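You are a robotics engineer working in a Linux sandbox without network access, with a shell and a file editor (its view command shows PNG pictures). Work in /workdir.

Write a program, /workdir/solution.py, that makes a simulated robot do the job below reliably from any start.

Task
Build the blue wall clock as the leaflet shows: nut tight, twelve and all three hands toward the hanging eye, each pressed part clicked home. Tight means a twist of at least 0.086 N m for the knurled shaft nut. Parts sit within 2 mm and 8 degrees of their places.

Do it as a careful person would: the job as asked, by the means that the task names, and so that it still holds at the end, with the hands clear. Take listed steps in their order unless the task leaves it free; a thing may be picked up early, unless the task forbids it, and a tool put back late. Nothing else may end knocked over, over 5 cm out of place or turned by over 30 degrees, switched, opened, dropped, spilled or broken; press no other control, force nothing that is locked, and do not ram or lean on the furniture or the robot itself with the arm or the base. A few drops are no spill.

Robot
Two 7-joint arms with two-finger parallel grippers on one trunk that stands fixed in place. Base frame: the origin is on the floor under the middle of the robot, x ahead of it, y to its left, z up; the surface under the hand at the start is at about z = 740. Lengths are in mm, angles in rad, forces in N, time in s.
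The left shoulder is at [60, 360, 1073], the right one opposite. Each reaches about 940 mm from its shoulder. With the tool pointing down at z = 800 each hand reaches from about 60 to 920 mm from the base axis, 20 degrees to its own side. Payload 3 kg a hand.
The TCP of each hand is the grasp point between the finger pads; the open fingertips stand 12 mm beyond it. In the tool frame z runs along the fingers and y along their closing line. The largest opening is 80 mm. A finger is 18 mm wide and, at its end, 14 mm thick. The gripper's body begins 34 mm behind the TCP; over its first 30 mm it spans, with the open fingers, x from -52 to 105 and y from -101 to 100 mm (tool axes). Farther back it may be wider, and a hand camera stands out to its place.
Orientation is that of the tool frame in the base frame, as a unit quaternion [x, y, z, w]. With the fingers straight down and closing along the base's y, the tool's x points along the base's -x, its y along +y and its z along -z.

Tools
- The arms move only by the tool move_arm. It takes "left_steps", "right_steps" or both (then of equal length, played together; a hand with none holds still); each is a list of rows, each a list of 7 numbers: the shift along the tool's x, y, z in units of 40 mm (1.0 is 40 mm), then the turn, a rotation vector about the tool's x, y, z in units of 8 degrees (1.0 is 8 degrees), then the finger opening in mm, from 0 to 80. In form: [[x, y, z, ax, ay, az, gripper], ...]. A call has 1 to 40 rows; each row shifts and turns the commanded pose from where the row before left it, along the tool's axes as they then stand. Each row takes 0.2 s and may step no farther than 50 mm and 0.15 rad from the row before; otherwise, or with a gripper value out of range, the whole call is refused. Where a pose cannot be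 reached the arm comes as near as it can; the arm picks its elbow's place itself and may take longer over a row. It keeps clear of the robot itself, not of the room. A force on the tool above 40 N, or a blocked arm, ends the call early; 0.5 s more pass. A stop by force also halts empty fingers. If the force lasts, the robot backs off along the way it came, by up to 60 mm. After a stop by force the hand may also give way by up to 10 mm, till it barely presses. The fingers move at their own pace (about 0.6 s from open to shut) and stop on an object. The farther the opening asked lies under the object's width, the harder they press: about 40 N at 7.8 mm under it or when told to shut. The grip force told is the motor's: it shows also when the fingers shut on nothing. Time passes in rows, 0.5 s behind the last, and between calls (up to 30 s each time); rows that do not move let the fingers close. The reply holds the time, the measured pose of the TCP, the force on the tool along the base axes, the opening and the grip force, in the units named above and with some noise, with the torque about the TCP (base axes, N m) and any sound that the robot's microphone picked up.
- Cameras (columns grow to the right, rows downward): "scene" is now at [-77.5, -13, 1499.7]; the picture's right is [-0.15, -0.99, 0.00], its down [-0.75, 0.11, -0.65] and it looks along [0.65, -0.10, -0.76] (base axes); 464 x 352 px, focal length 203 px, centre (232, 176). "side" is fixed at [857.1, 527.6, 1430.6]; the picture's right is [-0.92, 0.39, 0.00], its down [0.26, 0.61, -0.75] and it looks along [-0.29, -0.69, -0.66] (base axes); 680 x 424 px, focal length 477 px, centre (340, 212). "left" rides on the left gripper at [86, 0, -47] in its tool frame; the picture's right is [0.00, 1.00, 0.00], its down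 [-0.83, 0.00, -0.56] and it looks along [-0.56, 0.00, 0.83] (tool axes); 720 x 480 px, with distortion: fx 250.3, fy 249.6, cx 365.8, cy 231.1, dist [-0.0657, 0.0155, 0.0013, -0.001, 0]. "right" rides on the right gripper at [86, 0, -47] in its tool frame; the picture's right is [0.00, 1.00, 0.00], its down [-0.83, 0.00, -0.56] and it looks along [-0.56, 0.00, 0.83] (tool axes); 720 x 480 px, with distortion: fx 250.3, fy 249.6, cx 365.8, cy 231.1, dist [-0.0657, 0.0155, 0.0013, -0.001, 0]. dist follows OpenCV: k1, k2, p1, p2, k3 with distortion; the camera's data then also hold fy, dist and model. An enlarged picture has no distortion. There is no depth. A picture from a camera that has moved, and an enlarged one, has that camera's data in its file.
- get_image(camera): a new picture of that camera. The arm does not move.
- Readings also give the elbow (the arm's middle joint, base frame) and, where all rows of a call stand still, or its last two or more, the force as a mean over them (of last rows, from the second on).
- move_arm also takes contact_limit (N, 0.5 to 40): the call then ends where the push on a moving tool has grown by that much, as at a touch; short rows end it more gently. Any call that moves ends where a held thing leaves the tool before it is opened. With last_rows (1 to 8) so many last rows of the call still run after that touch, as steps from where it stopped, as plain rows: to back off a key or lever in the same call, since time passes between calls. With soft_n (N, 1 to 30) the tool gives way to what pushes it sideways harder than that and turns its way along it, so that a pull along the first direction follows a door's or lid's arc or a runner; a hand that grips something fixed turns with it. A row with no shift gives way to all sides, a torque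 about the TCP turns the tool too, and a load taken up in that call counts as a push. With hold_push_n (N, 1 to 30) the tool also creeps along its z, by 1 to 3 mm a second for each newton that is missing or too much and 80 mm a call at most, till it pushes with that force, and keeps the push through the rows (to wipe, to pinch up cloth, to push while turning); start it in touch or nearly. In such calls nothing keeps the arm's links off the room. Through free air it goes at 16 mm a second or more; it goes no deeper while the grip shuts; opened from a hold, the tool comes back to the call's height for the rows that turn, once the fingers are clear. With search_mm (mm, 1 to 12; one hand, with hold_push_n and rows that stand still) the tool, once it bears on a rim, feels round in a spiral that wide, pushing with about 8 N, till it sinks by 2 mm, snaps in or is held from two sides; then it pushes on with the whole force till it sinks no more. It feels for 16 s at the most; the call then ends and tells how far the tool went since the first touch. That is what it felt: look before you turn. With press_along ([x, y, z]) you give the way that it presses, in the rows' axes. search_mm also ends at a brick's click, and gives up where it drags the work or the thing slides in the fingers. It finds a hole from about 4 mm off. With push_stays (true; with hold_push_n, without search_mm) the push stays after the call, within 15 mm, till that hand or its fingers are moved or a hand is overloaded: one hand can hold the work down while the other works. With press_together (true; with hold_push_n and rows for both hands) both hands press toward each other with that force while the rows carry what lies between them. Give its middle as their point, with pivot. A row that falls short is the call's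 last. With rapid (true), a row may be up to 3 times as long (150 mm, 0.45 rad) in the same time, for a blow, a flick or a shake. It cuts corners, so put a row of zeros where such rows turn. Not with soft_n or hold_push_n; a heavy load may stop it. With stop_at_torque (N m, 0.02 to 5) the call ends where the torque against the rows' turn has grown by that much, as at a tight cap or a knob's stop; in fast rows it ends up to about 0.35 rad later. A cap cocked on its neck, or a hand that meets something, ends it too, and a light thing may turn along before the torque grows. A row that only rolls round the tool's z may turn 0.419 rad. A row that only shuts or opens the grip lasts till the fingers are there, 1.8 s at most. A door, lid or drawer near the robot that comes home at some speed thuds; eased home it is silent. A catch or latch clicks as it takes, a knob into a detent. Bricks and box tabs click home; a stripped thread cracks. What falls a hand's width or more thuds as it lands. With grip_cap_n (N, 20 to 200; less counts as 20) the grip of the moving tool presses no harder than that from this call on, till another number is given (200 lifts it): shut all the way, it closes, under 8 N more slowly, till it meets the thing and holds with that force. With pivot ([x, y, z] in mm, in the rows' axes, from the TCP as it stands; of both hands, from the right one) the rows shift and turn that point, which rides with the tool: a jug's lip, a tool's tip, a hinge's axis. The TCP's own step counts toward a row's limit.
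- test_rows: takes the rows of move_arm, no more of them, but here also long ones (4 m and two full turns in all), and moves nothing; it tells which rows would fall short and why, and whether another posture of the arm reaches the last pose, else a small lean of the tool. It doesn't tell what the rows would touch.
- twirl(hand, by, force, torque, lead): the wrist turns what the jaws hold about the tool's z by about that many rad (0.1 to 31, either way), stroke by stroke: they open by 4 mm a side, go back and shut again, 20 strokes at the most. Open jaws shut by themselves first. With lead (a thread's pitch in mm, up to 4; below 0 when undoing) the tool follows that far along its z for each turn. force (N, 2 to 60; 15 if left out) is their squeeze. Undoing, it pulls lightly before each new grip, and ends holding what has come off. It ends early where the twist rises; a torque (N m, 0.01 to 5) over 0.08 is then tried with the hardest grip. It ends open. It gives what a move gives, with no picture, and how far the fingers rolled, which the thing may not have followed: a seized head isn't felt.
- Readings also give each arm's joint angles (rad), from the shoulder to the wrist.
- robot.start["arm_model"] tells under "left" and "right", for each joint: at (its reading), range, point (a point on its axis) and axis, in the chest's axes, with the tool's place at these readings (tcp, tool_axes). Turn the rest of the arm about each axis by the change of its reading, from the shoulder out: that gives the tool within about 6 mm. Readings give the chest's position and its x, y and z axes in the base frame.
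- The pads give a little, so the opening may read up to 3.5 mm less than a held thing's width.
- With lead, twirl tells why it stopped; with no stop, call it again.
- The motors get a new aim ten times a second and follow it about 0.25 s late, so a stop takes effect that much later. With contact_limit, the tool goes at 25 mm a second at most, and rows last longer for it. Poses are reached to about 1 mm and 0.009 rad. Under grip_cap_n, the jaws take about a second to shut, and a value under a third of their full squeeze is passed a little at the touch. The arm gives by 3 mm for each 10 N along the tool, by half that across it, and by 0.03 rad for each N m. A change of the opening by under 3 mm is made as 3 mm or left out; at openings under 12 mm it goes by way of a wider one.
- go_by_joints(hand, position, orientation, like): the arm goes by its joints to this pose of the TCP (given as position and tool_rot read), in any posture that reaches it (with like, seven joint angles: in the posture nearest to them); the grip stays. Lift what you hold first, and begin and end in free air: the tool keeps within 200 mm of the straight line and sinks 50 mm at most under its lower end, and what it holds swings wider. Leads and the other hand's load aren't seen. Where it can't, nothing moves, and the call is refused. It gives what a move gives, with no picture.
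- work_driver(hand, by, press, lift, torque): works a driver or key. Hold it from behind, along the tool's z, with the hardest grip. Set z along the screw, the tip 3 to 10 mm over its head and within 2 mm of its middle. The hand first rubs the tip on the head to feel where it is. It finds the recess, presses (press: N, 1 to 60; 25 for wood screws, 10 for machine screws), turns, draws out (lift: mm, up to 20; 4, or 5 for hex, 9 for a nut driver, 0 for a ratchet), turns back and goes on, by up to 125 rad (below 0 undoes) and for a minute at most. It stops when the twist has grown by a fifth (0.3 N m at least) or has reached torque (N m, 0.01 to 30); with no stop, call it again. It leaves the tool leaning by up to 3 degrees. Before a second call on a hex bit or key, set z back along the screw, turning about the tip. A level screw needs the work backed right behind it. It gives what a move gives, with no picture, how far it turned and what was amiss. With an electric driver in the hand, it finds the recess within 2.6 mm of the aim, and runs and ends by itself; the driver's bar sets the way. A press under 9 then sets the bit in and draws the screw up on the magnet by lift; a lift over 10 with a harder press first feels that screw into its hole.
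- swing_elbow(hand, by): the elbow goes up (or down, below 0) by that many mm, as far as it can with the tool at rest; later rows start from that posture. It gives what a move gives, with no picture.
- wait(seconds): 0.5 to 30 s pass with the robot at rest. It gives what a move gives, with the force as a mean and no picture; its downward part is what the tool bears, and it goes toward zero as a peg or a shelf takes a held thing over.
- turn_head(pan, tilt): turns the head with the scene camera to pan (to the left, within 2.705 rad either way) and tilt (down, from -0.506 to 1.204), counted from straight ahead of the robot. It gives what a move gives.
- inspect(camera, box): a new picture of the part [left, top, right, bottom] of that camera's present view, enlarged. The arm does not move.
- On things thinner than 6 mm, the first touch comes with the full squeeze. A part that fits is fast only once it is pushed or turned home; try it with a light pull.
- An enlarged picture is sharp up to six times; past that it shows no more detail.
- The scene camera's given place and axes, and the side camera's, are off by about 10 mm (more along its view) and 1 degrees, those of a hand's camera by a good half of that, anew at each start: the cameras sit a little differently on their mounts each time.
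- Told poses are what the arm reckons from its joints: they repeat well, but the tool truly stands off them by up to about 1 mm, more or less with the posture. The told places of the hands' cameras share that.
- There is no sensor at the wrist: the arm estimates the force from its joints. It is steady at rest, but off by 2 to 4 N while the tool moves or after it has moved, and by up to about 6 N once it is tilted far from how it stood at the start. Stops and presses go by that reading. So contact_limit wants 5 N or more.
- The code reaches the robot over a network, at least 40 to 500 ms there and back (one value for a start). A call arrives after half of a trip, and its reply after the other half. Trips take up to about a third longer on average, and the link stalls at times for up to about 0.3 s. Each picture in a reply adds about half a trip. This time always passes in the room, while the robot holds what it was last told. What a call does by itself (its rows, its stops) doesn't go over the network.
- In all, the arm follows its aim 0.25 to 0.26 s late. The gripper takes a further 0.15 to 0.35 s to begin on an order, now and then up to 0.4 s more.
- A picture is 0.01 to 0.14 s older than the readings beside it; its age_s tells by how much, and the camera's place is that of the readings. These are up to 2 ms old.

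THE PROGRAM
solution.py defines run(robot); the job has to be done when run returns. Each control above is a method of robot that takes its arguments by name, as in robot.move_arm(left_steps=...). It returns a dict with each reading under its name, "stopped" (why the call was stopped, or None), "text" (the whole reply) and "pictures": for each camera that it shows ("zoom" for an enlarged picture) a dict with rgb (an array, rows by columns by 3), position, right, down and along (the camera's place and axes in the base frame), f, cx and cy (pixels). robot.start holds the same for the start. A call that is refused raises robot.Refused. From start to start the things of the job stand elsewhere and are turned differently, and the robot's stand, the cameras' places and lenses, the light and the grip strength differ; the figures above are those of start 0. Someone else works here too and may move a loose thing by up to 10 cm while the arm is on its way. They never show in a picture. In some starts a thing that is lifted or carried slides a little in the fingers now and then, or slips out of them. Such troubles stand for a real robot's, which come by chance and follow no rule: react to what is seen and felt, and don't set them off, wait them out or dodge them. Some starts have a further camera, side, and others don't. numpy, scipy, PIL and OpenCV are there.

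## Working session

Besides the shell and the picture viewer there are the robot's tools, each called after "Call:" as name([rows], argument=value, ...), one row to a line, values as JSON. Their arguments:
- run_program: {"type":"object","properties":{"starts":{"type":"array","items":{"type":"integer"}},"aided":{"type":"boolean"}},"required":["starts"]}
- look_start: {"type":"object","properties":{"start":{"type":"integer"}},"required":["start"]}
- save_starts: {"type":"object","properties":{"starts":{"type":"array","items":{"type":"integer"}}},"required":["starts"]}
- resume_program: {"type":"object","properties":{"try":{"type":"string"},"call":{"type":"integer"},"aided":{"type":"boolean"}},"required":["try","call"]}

Start 0 reads:
time: 0.0
left_position: [511.8, 132.4, 1026.6]
left_tool_rot: [-0.001, 1.0, 0.0, 0.001]
left_force: [0.0, 0.0, 0.0]
left_moment: [0.0, 0.0, 0.0]
left_gripper_width: 79.9
left_gripper_force: 0.0
left_joint angles: [0.363, -0.073, 0.101, 2.276, 0.009, 0.935, 0.461]
left_elbow: [112.0, 331.1, 1394.1]
right_position: [496.3, -311.3, 1067.9]
right_tool_rot: [-0.001, 1.0, 0.0, 0.0]
right_force: [0.0, 0.0, 0.0]
right_moment: [0.0, 0.0, 0.0]
right_gripper_width: 79.9
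right_gripper_force: 0.0
right_joint angles: [0.023, -0.323, 0.082, 2.426, 0.031, 1.038, 0.086]
right_elbow: [38.0, -353.9, 1399.1]
chest position: [-0.0, 0.2, 1073.3]
chest axes: [[1.0, 0.0004, 0.0], [-0.0004, 1.0, 0.0], [0.0, 0.0, 1.0]]
head pan, tilt: [-0.148, 0.859]
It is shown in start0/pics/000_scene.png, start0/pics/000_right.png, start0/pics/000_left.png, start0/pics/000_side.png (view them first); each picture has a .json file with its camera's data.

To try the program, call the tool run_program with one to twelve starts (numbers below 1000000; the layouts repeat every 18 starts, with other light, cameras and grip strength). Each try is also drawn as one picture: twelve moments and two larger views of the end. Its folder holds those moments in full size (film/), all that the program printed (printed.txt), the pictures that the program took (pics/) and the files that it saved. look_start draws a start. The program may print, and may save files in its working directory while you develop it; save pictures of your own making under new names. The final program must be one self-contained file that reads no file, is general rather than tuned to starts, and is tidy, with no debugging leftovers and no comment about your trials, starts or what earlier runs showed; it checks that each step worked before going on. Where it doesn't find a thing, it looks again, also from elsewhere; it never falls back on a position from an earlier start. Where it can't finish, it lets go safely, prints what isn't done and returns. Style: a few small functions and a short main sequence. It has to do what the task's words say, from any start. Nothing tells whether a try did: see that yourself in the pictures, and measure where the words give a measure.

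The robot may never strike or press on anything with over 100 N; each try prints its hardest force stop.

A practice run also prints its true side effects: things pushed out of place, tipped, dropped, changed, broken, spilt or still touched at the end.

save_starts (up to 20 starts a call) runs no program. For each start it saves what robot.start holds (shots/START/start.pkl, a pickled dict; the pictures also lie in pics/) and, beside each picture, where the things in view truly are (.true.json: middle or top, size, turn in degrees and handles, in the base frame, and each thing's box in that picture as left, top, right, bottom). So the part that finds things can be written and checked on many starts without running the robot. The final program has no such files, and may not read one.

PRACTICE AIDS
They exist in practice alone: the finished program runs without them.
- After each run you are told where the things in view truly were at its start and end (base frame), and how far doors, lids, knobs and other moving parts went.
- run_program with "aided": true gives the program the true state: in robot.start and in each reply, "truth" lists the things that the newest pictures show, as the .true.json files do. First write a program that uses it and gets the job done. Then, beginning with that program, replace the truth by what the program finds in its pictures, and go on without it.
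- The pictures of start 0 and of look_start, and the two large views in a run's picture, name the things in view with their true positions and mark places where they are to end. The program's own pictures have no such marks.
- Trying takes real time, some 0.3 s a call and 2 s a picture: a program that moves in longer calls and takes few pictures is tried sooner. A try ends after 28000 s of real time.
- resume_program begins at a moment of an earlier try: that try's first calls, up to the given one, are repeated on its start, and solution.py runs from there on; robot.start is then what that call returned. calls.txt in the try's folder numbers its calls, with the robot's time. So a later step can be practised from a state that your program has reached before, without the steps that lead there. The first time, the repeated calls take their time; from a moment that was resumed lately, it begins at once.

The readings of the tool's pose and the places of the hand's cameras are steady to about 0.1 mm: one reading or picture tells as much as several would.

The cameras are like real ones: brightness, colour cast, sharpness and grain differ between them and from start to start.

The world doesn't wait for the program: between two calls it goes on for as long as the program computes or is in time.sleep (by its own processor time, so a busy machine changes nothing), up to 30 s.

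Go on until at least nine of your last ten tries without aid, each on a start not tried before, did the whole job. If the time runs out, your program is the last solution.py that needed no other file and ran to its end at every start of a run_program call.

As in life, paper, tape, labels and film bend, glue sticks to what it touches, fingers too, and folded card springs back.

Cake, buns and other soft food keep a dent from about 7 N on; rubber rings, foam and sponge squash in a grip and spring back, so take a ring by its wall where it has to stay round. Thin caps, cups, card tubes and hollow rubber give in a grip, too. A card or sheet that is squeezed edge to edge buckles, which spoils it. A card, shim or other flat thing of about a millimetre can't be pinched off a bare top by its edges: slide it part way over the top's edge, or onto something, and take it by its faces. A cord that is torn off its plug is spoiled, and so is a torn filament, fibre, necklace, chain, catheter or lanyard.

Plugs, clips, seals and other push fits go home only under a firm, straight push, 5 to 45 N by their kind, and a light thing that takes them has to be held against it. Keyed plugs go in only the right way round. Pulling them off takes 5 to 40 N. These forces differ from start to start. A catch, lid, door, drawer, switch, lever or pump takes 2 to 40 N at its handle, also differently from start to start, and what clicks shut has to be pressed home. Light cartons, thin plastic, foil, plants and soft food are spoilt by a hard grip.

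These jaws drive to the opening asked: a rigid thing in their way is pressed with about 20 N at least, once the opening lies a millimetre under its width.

```bash
cd /workdir; ls -laR . | head -60; for f in start0/pics/*.json; do echo $f; cat $f; echo; done; nproc; free -g
```

```text
.:
total 16
drwxr-xr-x  4 agent agent 4096 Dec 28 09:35 .
drwxr-xr-x 22 root  root  4096 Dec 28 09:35 ..
drwxr-xr-x  2 agent agent 4096 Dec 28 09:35 pics
drwxr-xr-x  3 agent agent 4096 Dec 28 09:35 start0

./pics:
total 8
drwxr-xr-x 2 agent agent 4096 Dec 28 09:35 .
drwxr-xr-x 4 agent agent 4096 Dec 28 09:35 ..

./start0:
total 12
drwxr-xr-x 3 agent agent 4096 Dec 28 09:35 .
drwxr-xr-x 4 agent agent 4096 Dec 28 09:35 ..
drwxr-xr-x 2 agent agent 4096 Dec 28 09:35 pics

./start0/pics:
total 1804
drwxr-xr-x 2 agent agent   4096 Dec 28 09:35 .
drwxr-xr-x 3 agent agent   4096 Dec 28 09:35 ..
-rw-r--r-- 1 agent agent    268 Jan  1  1970 000_left.json
-rw-r--r-- 1 agent agent 529586 Jan  1  1970 000_left.png
-rw-r--r-- 1 agent agent    270 Jan  1  1970 000_right.json
-rw-r--r-- 1 agent agent 535090 Jan  1  1970 000_right.png
-rw-r--r-- 1 agent agent    195 Jan  1  1970 000_scene.json
-rw-r--r-- 1 agent agent 253211 Jan  1  1970 000_scene.png
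-rw-r--r-- 1 agent agent    196 Jan  1  1970 000_side.json
-rw-r--r-- 1 agent agent 496198 Jan  1  1970 000_side.png
start0/pics/000_left.json
{"position": [425.4, 132.3, 1073.7], "right": [-0.0016, 1.0, 0.0], "down": [0.8256, 0.0013, 0.5642], "along": [0.5642, 0.0009, -0.8256], "f": 250.3, "cx": 365.8, "cy": 231.1, "fy": 249.6, "dist": [-0.0657, 0.0155, 0.0013, -0.001, 0], "model": "radial", "age_s": 0.045}
start0/pics/000_right.json
{"position": [410.2, -311.5, 1115.2], "right": [-0.0012, 1.0, 0.0008], "down": [0.8264, 0.0005, 0.563], "along": [0.563, 0.0013, -0.8264], "f": 250.3, "cx": 365.8, "cy": 231.1, "fy": 249.6, "dist": [-0.0657, 0.0155, 0.0013, -0.001, 0], "model": "radial", "age_s": 0.038}
start0/pics/000_scene.json
{"position": [-77.5, -13.0, 1499.7], "right": [-0.1482, -0.989, 0.0], "down": [-0.7492, 0.1123, -0.6528], "along": [0.6456, -0.0968, -0.7575], "f": 203.0, "cx": 232.0, "cy": 176.0, "age_s": 0.03}
start0/pics/000_side.json
{"position": [857.1, 527.6, 1430.6], "right": [-0.9227, 0.3854, 0.0], "down": [0.2556, 0.6118, -0.7486], "along": [-0.2885, -0.6907, -0.6631], "f": 477.0, "cx": 340.0, "cy": 212.0, "age_s": 0.127}
2
               total        used        free      shared  buff/cache   available
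Mem:               3           0           3           0           0           3
Swap:              0           0           0
```

View /workdir/start0/pics/000_scene.png

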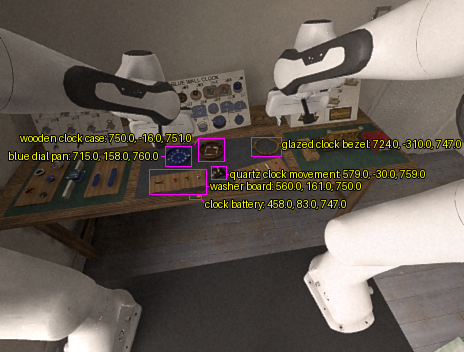

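View /workdir/start0/pics/000_right.png

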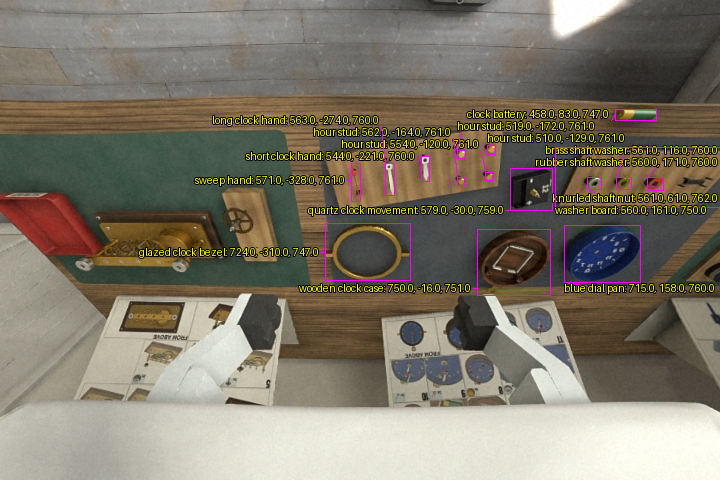

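View /workdir/start0/pics/000_left.png

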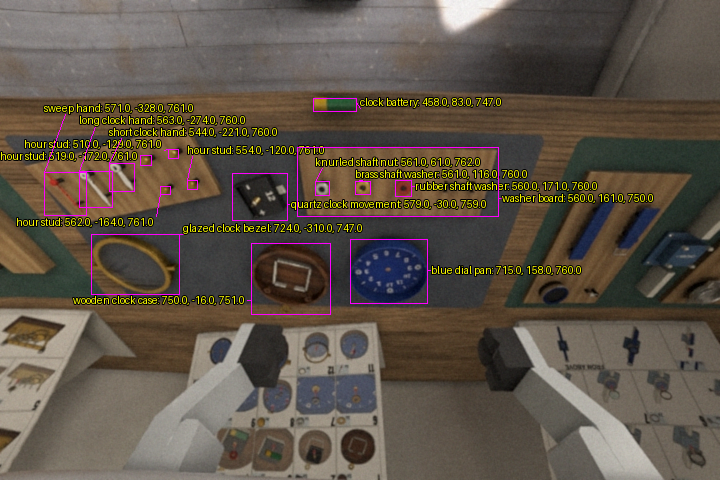

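View /workdir/start0/pics/000_side.png

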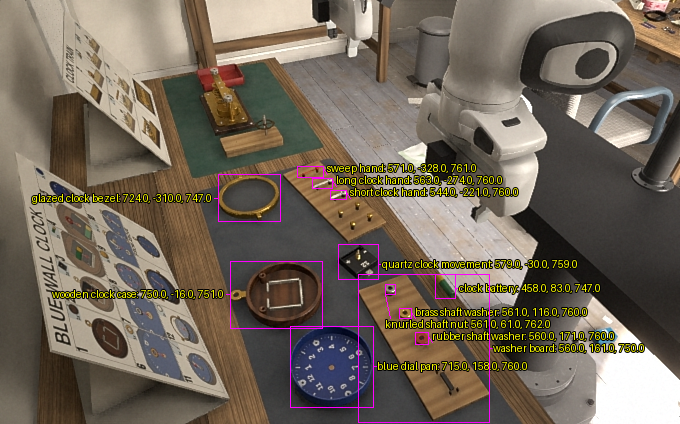

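Call:
save_starts(starts=[0,1,2,3,4,5,6,7,8,9,10,11,12,13,14,15,16,17])

```text
shots/0: start.pkl, pics/000_scene.true.json, pics/000_right.true.json, pics/000_left.true.json, pics/000_side.true.json
shots/1: start.pkl, pics/000_scene.true.json, pics/000_right.true.json, pics/000_left.true.json, pics/000_side.true.json
shots/2: start.pkl, pics/000_scene.true.json, pics/000_right.true.json, pics/000_left.true.json, pics/000_side.true.json
shots/3: start.pkl, pics/000_scene.true.json, pics/000_right.true.json, pics/000_left.true.json, pics/000_side.true.json
shots/4: start.pkl, pics/000_scene.true.json, pics/000_right.true.json, pics/000_left.true.json, pics/000_side.true.json
shots/5: start.pkl, pics/000_scene.true.json, pics/000_right.true.json, pics/000_left.true.json, pics/000_side.true.json
shots/6: start.pkl, pics/000_scene.true.json, pics/000_right.true.json, pics/000_left.true.json, pics/000_side.true.json
shots/7: start.pkl, pics/000_scene.true.json, pics/000_right.true.json, pics/000_left.true.json, pics/000_side.true.json
shots/8: start.pkl, pics/000_scene.true.json, pics/000_right.true.json, pics/000_left.true.json, pics/000_side.true.json
shots/9: start.pkl, pics/000_scene.true.json, pics/000_right.true.json, pics/000_left.true.json, pics/000_side.true.json
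shots/10: start.pkl, pics/000_scene.true.json, pics/000_right.true.json, pics/000_left.true.json, pics/000_side.true.json
shots/11: start.pkl, pics/000_scene.true.json, pics/000_right.true.json, pics/000_left.true.json, pics/000_side.true.json
shots/12: start.pkl, pics/000_scene.true.json, pics/000_right.true.json, pics/000_left.true.json, pics/000_side.true.json
shots/13: start.pkl, pics/000_scene.true.json, pics/000_right.true.json, pics/000_left.true.json, pics/000_side.true.json
shots/14: start.pkl, pics/000_scene.true.json, pics/000_right.true.json, pics/000_left.true.json, pics/000_side.true.json
shots/15: start.pkl, pics/000_scene.true.json, pics/000_right.true.json, pics/000_left.true.json, pics/000_side.true.json
shots/16: start.pkl, pics/000_scene.true.json, pics/000_right.true.json, pics/000_left.true.json, pics/000_side.true.json
shots/17: start.pkl, pics/000_scene.true.json, pics/000_right.true.json, pics/000_left.true.json, pics/000_side.true.json
```

Call:
look_start(start=1)

```text
time: 0.0
left_position: [599.0, 279.3, 1010.4]
left_tool_rot: [0.0, 1.0, 0.0, 0.0]
left_force: [0.0, 0.0, 0.0]
left_moment: [0.0, 0.0, 0.0]
left_gripper_width: 80.0
left_gripper_force: 0.0
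left_joint angles: [0.093, 0.059, 0.056, 2.159, -0.005, 0.923, 0.152]
left_elbow: [160.2, 345.8, 1384.0]
right_position: [651.4, -204.8, 1019.2]
right_tool_rot: [0.0, 1.0, 0.0, 0.0]
right_force: [0.0, 0.0, 0.0]
right_moment: [0.0, 0.0, 0.0]
right_gripper_width: 80.0
right_gripper_force: 0.1
right_joint angles: [0.182, 0.237, 0.08, 1.895, -0.023, 1.011, 0.271]
right_elbow: [211.0, -325.9, 1361.0]
chest position: [-0.1, 0.0, 1072.9]
chest axes: [[1.0, 0.0004, 0.0], [-0.0004, 1.0, 0.0], [0.0, 0.0, 1.0]]
head pan, tilt: [0.075, 0.873]
pictures: runs/002_start1/pics/000_scene.png, runs/002_start1/pics/000_right.png, runs/002_start1/pics/000_left.png, runs/002_start1/pics/000_side.png
```

```bash
cd /workdir; ls shots/0/pics; cat shots/0/pics/000_left.true.json; echo; cat shots/0/pics/000_side.true.json; echo; python3 -c "
import pickle
d=pickle.load(open('shots/0/start.pkl','rb'))
for k,v in d.items():
    if k!='pictures': print(k, repr(v))
for k,v in d['pictures'].items(): print(k,{a:(b if a!='rgb' else b.shape) for a,b in v.items()})
"; python3 -V; python3 -c "import cv2,scipy,numpy;print(cv2.__version__,scipy.__version__,numpy.__version__)"; pip list 2>/dev/null
```

```text
000_left.json
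000_left.png
000_left.true.json
000_right.json
000_right.png
000_right.true.json
000_scene.json
000_scene.png
000_scene.true.json
000_side.json
000_side.png
000_side.true.json
{"time_s": 0.0, "things": [{"name": "wooden clock case", "centre": [750.0, -16.0, 751.0], "size": [136.0, 163.0, 23.0], "yaw": -106.0, "tilt": 0, "foot_top_z": [740.0, 763.0], "box": [251, 243, 330, 314]}, {"name": "rubber shaft washer", "centre": [560.0, 171.0, 760.0], "size": [21.0, 21.0, 2.0], "yaw": -90.0, "tilt": 0, "foot_top_z": [759.0, 761.0], "box": [395, 180, 411, 196]}, {"name": "blue dial pan", "centre": [715.0, 158.0, 760.0], "size": [128.0, 128.0, 28.0], "yaw": -83.0, "tilt": 0, "foot_top_z": [746.0, 774.0], "box": [350, 239, 427, 303]}, {"name": "brass shaft washer", "centre": [561.0, 116.0, 760.0], "size": [19.0, 19.0, 1.0], "yaw": -90.0, "tilt": 0, "foot_top_z": [759.0, 760.0], "box": [355, 181, 370, 194]}, {"name": "quartz clock movement", "centre": [579.0, -30.0, 759.0], "size": [56.0, 66.0, 37.0], "yaw": 17.0, "tilt": 0, "foot_top_z": [740.0, 777.0], "box": [232, 173, 287, 220]}, {"name": "clock battery", "centre": [458.0, 83.0, 747.0], "size": [50.0, 14.0, 14.0], "yaw": -90.0, "tilt": 0, "foot_top_z": [740.0, 754.0], "box": [313, 98, 356, 111]}, {"name": "knurled shaft nut", "centre": [561.0, 61.0, 762.0], "size": [17.0, 17.0, 6.0], "yaw": -90.0, "tilt": 0, "foot_top_z": [759.0, 764.0], "box": [315, 181, 329, 195]}, {"name": "hour stud", "centre": [554.0, -120.0, 761.0], "size": [11.0, 11.0, 11.0], "yaw": -79.0, "tilt": 0, "foot_top_z": [756.0, 767.0], "box": [187, 180, 197, 189]}, {"name": "hour stud", "centre": [510.0, -129.0, 761.0], "size": [11.0, 11.0, 11.0], "yaw": -79.0, "tilt": 0, "foot_top_z": [756.0, 767.0], "box": [168, 149, 178, 158]}, {"name": "hour stud", "centre":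 [562.0, -164.0, 761.0], "size": [11.0, 11.0, 11.0], "yaw": -79.0, "tilt": 0, "foot_top_z": [756.0, 767.0], "box": [160, 186, 170, 194]}, {"name": "hour stud", "centre": [519.0, -172.0, 761.0], "size": [11.0, 11.0, 11.0], "yaw": -79.0, "tilt": 0, "foot_top_z": [756.0, 767.0], "box": [140, 155, 151, 165]}, {"name": "short clock hand", "centre": [544.0, -221.0, 760.0], "size": [11.0, 41.0, 3.0], "yaw": -79.0, "tilt": 0, "foot_top_z": [759.0, 762.0], "box": [109, 163, 134, 191]}, {"name": "long clock hand", "centre": [563.0, -274.0, 760.0], "size": [10.0, 57.0, 3.0], "yaw": -79.0, "tilt": 0, "foot_top_z": [759.0, 762.0], "box": [79, 171, 112, 207]}, {"name": "sweep hand", "centre": [571.0, -328.0, 761.0], "size": [9.0, 70.0, 4.0], "yaw": -79.0, "tilt": 0, "foot_top_z": [759.0, 763.0], "box": [44, 172, 86, 215]}, {"name": "glazed clock bezel", "centre": [724.0, -310.0, 747.0], "size": [166.0, 134.0, 14.0], "yaw": -89.0, "tilt": 0, "foot_top_z": [740.0, 755.0], "box": [91, 234, 179, 294]}, {"name": "washer board", "centre": [560.0, 161.0, 750.0], "size": [260.0, 100.0, 21.0], "yaw": -90.0, "tilt": 0, "foot_top_z": [740.0, 761.0], "box": [297, 147, 498, 216]}]}
{"time_s": 0.0, "things": [{"name": "wooden clock case", "centre": [750.0, -16.0, 751.0], "size": [136.0, 163.0, 23.0], "yaw": -106.0, "tilt": 0, "foot_top_z": [740.0, 763.0], "box": [230, 261, 322, 328]}, {"name": "rubber shaft washer", "centre": [560.0, 171.0, 760.0], "size": [21.0, 21.0, 2.0], "yaw": -90.0, "tilt": 0, "foot_top_z": [759.0, 761.0], "box": [415, 332, 428, 344]}, {"name": "blue dial pan", "centre": [715.0, 158.0, 760.0], "size": [128.0, 128.0, 28.0], "yaw": -83.0, "tilt": 0, "foot_top_z": [746.0, 774.0], "box": [290, 326, 373, 407]}, {"name": "brass shaft washer", "centre": [561.0, 116.0, 760.0], "size":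 [19.0, 19.0, 1.0], "yaw": -90.0, "tilt": 0, "foot_top_z": [759.0, 760.0], "box": [399, 308, 411, 318]}, {"name": "quartz clock movement", "centre": [579.0, -30.0, 759.0], "size": [56.0, 66.0, 37.0], "yaw": 17.0, "tilt": 0, "foot_top_z": [740.0, 777.0], "box": [338, 244, 378, 279]}, {"name": "clock battery", "centre": [458.0, 83.0, 747.0], "size": [50.0, 14.0, 14.0], "yaw": -90.0, "tilt": 0, "foot_top_z": [740.0, 754.0], "box": [435, 274, 455, 298]}, {"name": "knurled shaft nut", "centre": [561.0, 61.0, 762.0], "size": [17.0, 17.0, 6.0], "yaw": -90.0, "tilt": 0, "foot_top_z": [759.0, 764.0], "box": [385, 284, 395, 294]}, {"name": "hour stud", "centre": [554.0, -120.0, 761.0], "size": [11.0, 11.0, 11.0], "yaw": -79.0, "tilt": 0, "foot_top_z": [756.0, 767.0]}, {"name": "hour stud", "centre": [510.0, -129.0, 761.0], "size": [11.0, 11.0, 11.0], "yaw": -79.0, "tilt": 0, "foot_top_z": [756.0, 767.0]}, {"name": "hour stud", "centre": [562.0, -164.0, 761.0], "size": [11.0, 11.0, 11.0], "yaw": -79.0, "tilt": 0, "foot_top_z": [756.0, 767.0]}, {"name": "hour stud", "centre": [519.0, -172.0, 761.0], "size": [11.0, 11.0, 11.0], "yaw": -79.0, "tilt": 0, "foot_top_z": [756.0, 767.0]}, {"name": "short clock hand", "centre": [544.0, -221.0, 760.0], "size": [11.0, 41.0, 3.0], "yaw": -79.0, "tilt": 0, "foot_top_z": [759.0, 762.0], "box": [330, 190, 346, 199]}, {"name": "long clock hand", "centre": [563.0, -274.0, 760.0], "size": [10.0, 57.0, 3.0], "yaw": -79.0, "tilt": 0, "foot_top_z": [759.0, 762.0], "box": [312, 178, 332, 188]}, {"name": "sweep hand", "centre": [571.0, -328.0, 761.0], "size": [9.0, 70.0, 4.0], "yaw": -79.0, "tilt": 0, "foot_top_z": [759.0, 763.0], "box": [297, 166, 323, 177]}, {"name": "glazed clock bezel", "centre": [724.0, -310.0, 747.0], "size": [166.0, 134.0, 14.0],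 "yaw": -89.0, "tilt": 0, "foot_top_z": [740.0, 755.0], "box": [218, 174, 280, 221]}, {"name": "washer board", "centre": [560.0, 161.0, 750.0], "size": [260.0, 100.0, 21.0], "yaw": -90.0, "tilt": 0, "foot_top_z": [740.0, 761.0], "box": [358, 274, 489, 422]}]}
stopped None
text 'time: 0.0\nleft_position: [511.8, 132.4, 1026.6]\nleft_tool_rot: [-0.001, 1.0, 0.0, 0.001]\nleft_force: [0.0, 0.0, 0.0]\nleft_moment: [0.0, 0.0, 0.0]\nleft_gripper_width: 79.9\nleft_gripper_force: 0.0\nleft_joint angles: [0.363, -0.073, 0.101, 2.276, 0.009, 0.935, 0.461]\nleft_elbow: [112.0, 331.1, 1394.1]\nright_position: [496.3, -311.3, 1067.9]\nright_tool_rot: [-0.001, 1.0, 0.0, 0.0]\nright_force: [0.0, 0.0, 0.0]\nright_moment: [0.0, 0.0, 0.0]\nright_gripper_width: 79.9\nright_gripper_force: 0.0\nright_joint angles: [0.023, -0.323, 0.082, 2.426, 0.031, 1.038, 0.086]\nright_elbow: [38.0, -353.9, 1399.1]\nchest position: [-0.0, 0.2, 1073.3]\nchest axes: [[1.0, 0.0004, 0.0], [-0.0004, 1.0, 0.0], [0.0, 0.0, 1.0]]\nhead pan, tilt: [-0.148, 0.859]'
time 0.0
left_position [511.8, 132.4, 1026.6]
left_tool_rot [-0.001, 1.0, 0.0, 0.001]
left_force [0.0, 0.0, 0.0]
left_moment [0.0, 0.0, 0.0]
left_gripper_width 79.9
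left_gripper_force 0.0
left_joint angles [0.363, -0.073, 0.101, 2.276, 0.009, 0.935, 0.461]
left_elbow [112.0, 331.1, 1394.1]
right_position [496.3, -311.3, 1067.9]
right_tool_rot [-0.001, 1.0, 0.0, 0.0]
right_force [0.0, 0.0, 0.0]
right_moment [0.0, 0.0, 0.0]
right_gripper_width 79.9
right_gripper_force 0.0
right_joint angles [0.023, -0.323, 0.082, 2.426, 0.031, 1.038, 0.086]
right_elbow [38.0, -353.9, 1399.1]
chest position [-0.0, 0.2, 1073.3]
chest axes [[1.0, 0.0004, 0.0], [-0.0004, 1.0, 0.0], [0.0, 0.0, 1.0]]
head pan, tilt [-0.148, 0.859]
arm_model {'left': {'at': [0.36373, -0.07278, 0.10193, 2.27661, 0.00942, 0.93602, 0.46094], 'range': [[-2.86234, 2.86234], [-1.72788, 1.72788], [-2.86234, 2.86234], [0.10472, 3.03687], [-2.86234, 2.86234], [-0.57596, 3.12414], [-3.64774, 2.07694]], 'point': [[60.0, 360.0, 0.0], [60.0, 360.0, 0.0], [38.5, 368.2, 315.2], [112.0, 331.2, 321.1], [432.8, 171.4, 160.4], [432.8, 171.4, 160.4], [511.8, 132.3, 53.5]], 'axis': [[0.0, 0.0, -1.0], [0.3558, 0.9346, 0.0], [0.068, -0.0259, -0.9974], [0.4488, 0.8936, 0.0074], [-0.7223, 0.3579, 0.5918], [0.4439, 0.8961, -0.0001], [-0.0013, 0.0008, 1.0]], 'slides': [False, False, False, False, False, False, False], 'tcp': [511.9, 132.2, -46.5], 'tool_axes': [[-1.0, -0.0011, -0.0013], [-0.0011, 1.0, -0.0008], [0.0013, -0.0008, -1.0]]}, 'right': {'at': [0.02339, -0.32341, 0.08273, 2.42583, 0.03054, 1.03847, 0.08535], 'range': [[-2.86234, 2.86234], [-1.72788, 1.72788], [-2.86234, 2.86234], [0.10472, 3.03687], [-2.86234, 2.86234], [-0.57596, 3.12414], [-3.64774, 2.07694]], 'point': [[60.0, -360.0, 0.0], [60.0, -360.0, 0.0], [-40.4, -362.3, 299.6], [37.4, -353.7, 325.7], [408.5, -319.1, 201.9], [408.5, -319.1, 201.9], [496.1, -311.5, 94.9]], 'axis': [[0.0, 0.0, 1.0], [-0.0234, 0.9997, 0.0], [-0.3177, -0.0074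, 0.9482], [-0.1016, 0.9945, -0.0262], [0.8584, 0.0743, -0.5076], [-0.0861, 0.9963, 0.0001], [0.0, 0.0001, -1.0]], 'slides': [False, False, False, False, False, False, False], 'tcp': [496.1, -311.5, -5.1], 'tool_axes': [[-1.0, -0.0009, 0.0], [-0.0009, 1.0, 0.0001], [0.0, 0.0001, -1.0]]}}
scene {'position': array([ -77.5,  -13. , 1499.7]), 'right': array([-0.1482, -0.989 ,  0.    ]), 'down': array([-0.7492,  0.1123, -0.6528]), 'along': array([ 0.6456, -0.0968, -0.7575]), 'f': 203.0, 'cx': 232.0, 'cy': 176.0, 'age_s': 0.03, 'rgb': (352, 464, 3)}
right {'position': array([ 410.2, -311.5, 1115.2]), 'right': array([-1.2e-03,  1.0e+00,  8.0e-04]), 'down': array([8.264e-01, 5.000e-04, 5.630e-01]), 'along': array([ 0.563 ,  0.0013, -0.8264]), 'f': 250.3, 'cx': 365.8, 'cy': 231.1, 'fy': 249.6, 'dist': array([-0.0657,  0.0155,  0.0013, -0.001 ,  0.    ]), 'model': 'radial', 'age_s': 0.038, 'rgb': (480, 720, 3)}
left {'position': array([ 425.4,  132.3, 1073.7]), 'right': array([-0.0016,  1.    ,  0.    ]), 'down': array([0.8256, 0.0013, 0.5642]), 'along': array([ 0.5642,  0.0009, -0.8256]), 'f': 250.3, 'cx': 365.8, 'cy': 231.1, 'fy': 249.6, 'dist': array([-0.0657,  0.0155,  0.0013, -0.001 ,  0.    ]), 'model': 'radial', 'age_s': 0.045, 'rgb': (480, 720, 3)}
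side {'position': array([ 857.1,  527.6, 1430.6]), 'right': array([-0.9227,  0.3854,  0.    ]), 'down': array([ 0.2556,  0.6118, -0.7486]), 'along': array([-0.2885, -0.6907, -0.6631]), 'f': 477.0, 'cx': 340.0, 'cy': 212.0, 'age_s': 0.127, 'rgb': (424, 680, 3)}
Python 3.13.15
4.12.0 1.16.1 2.3.5
```

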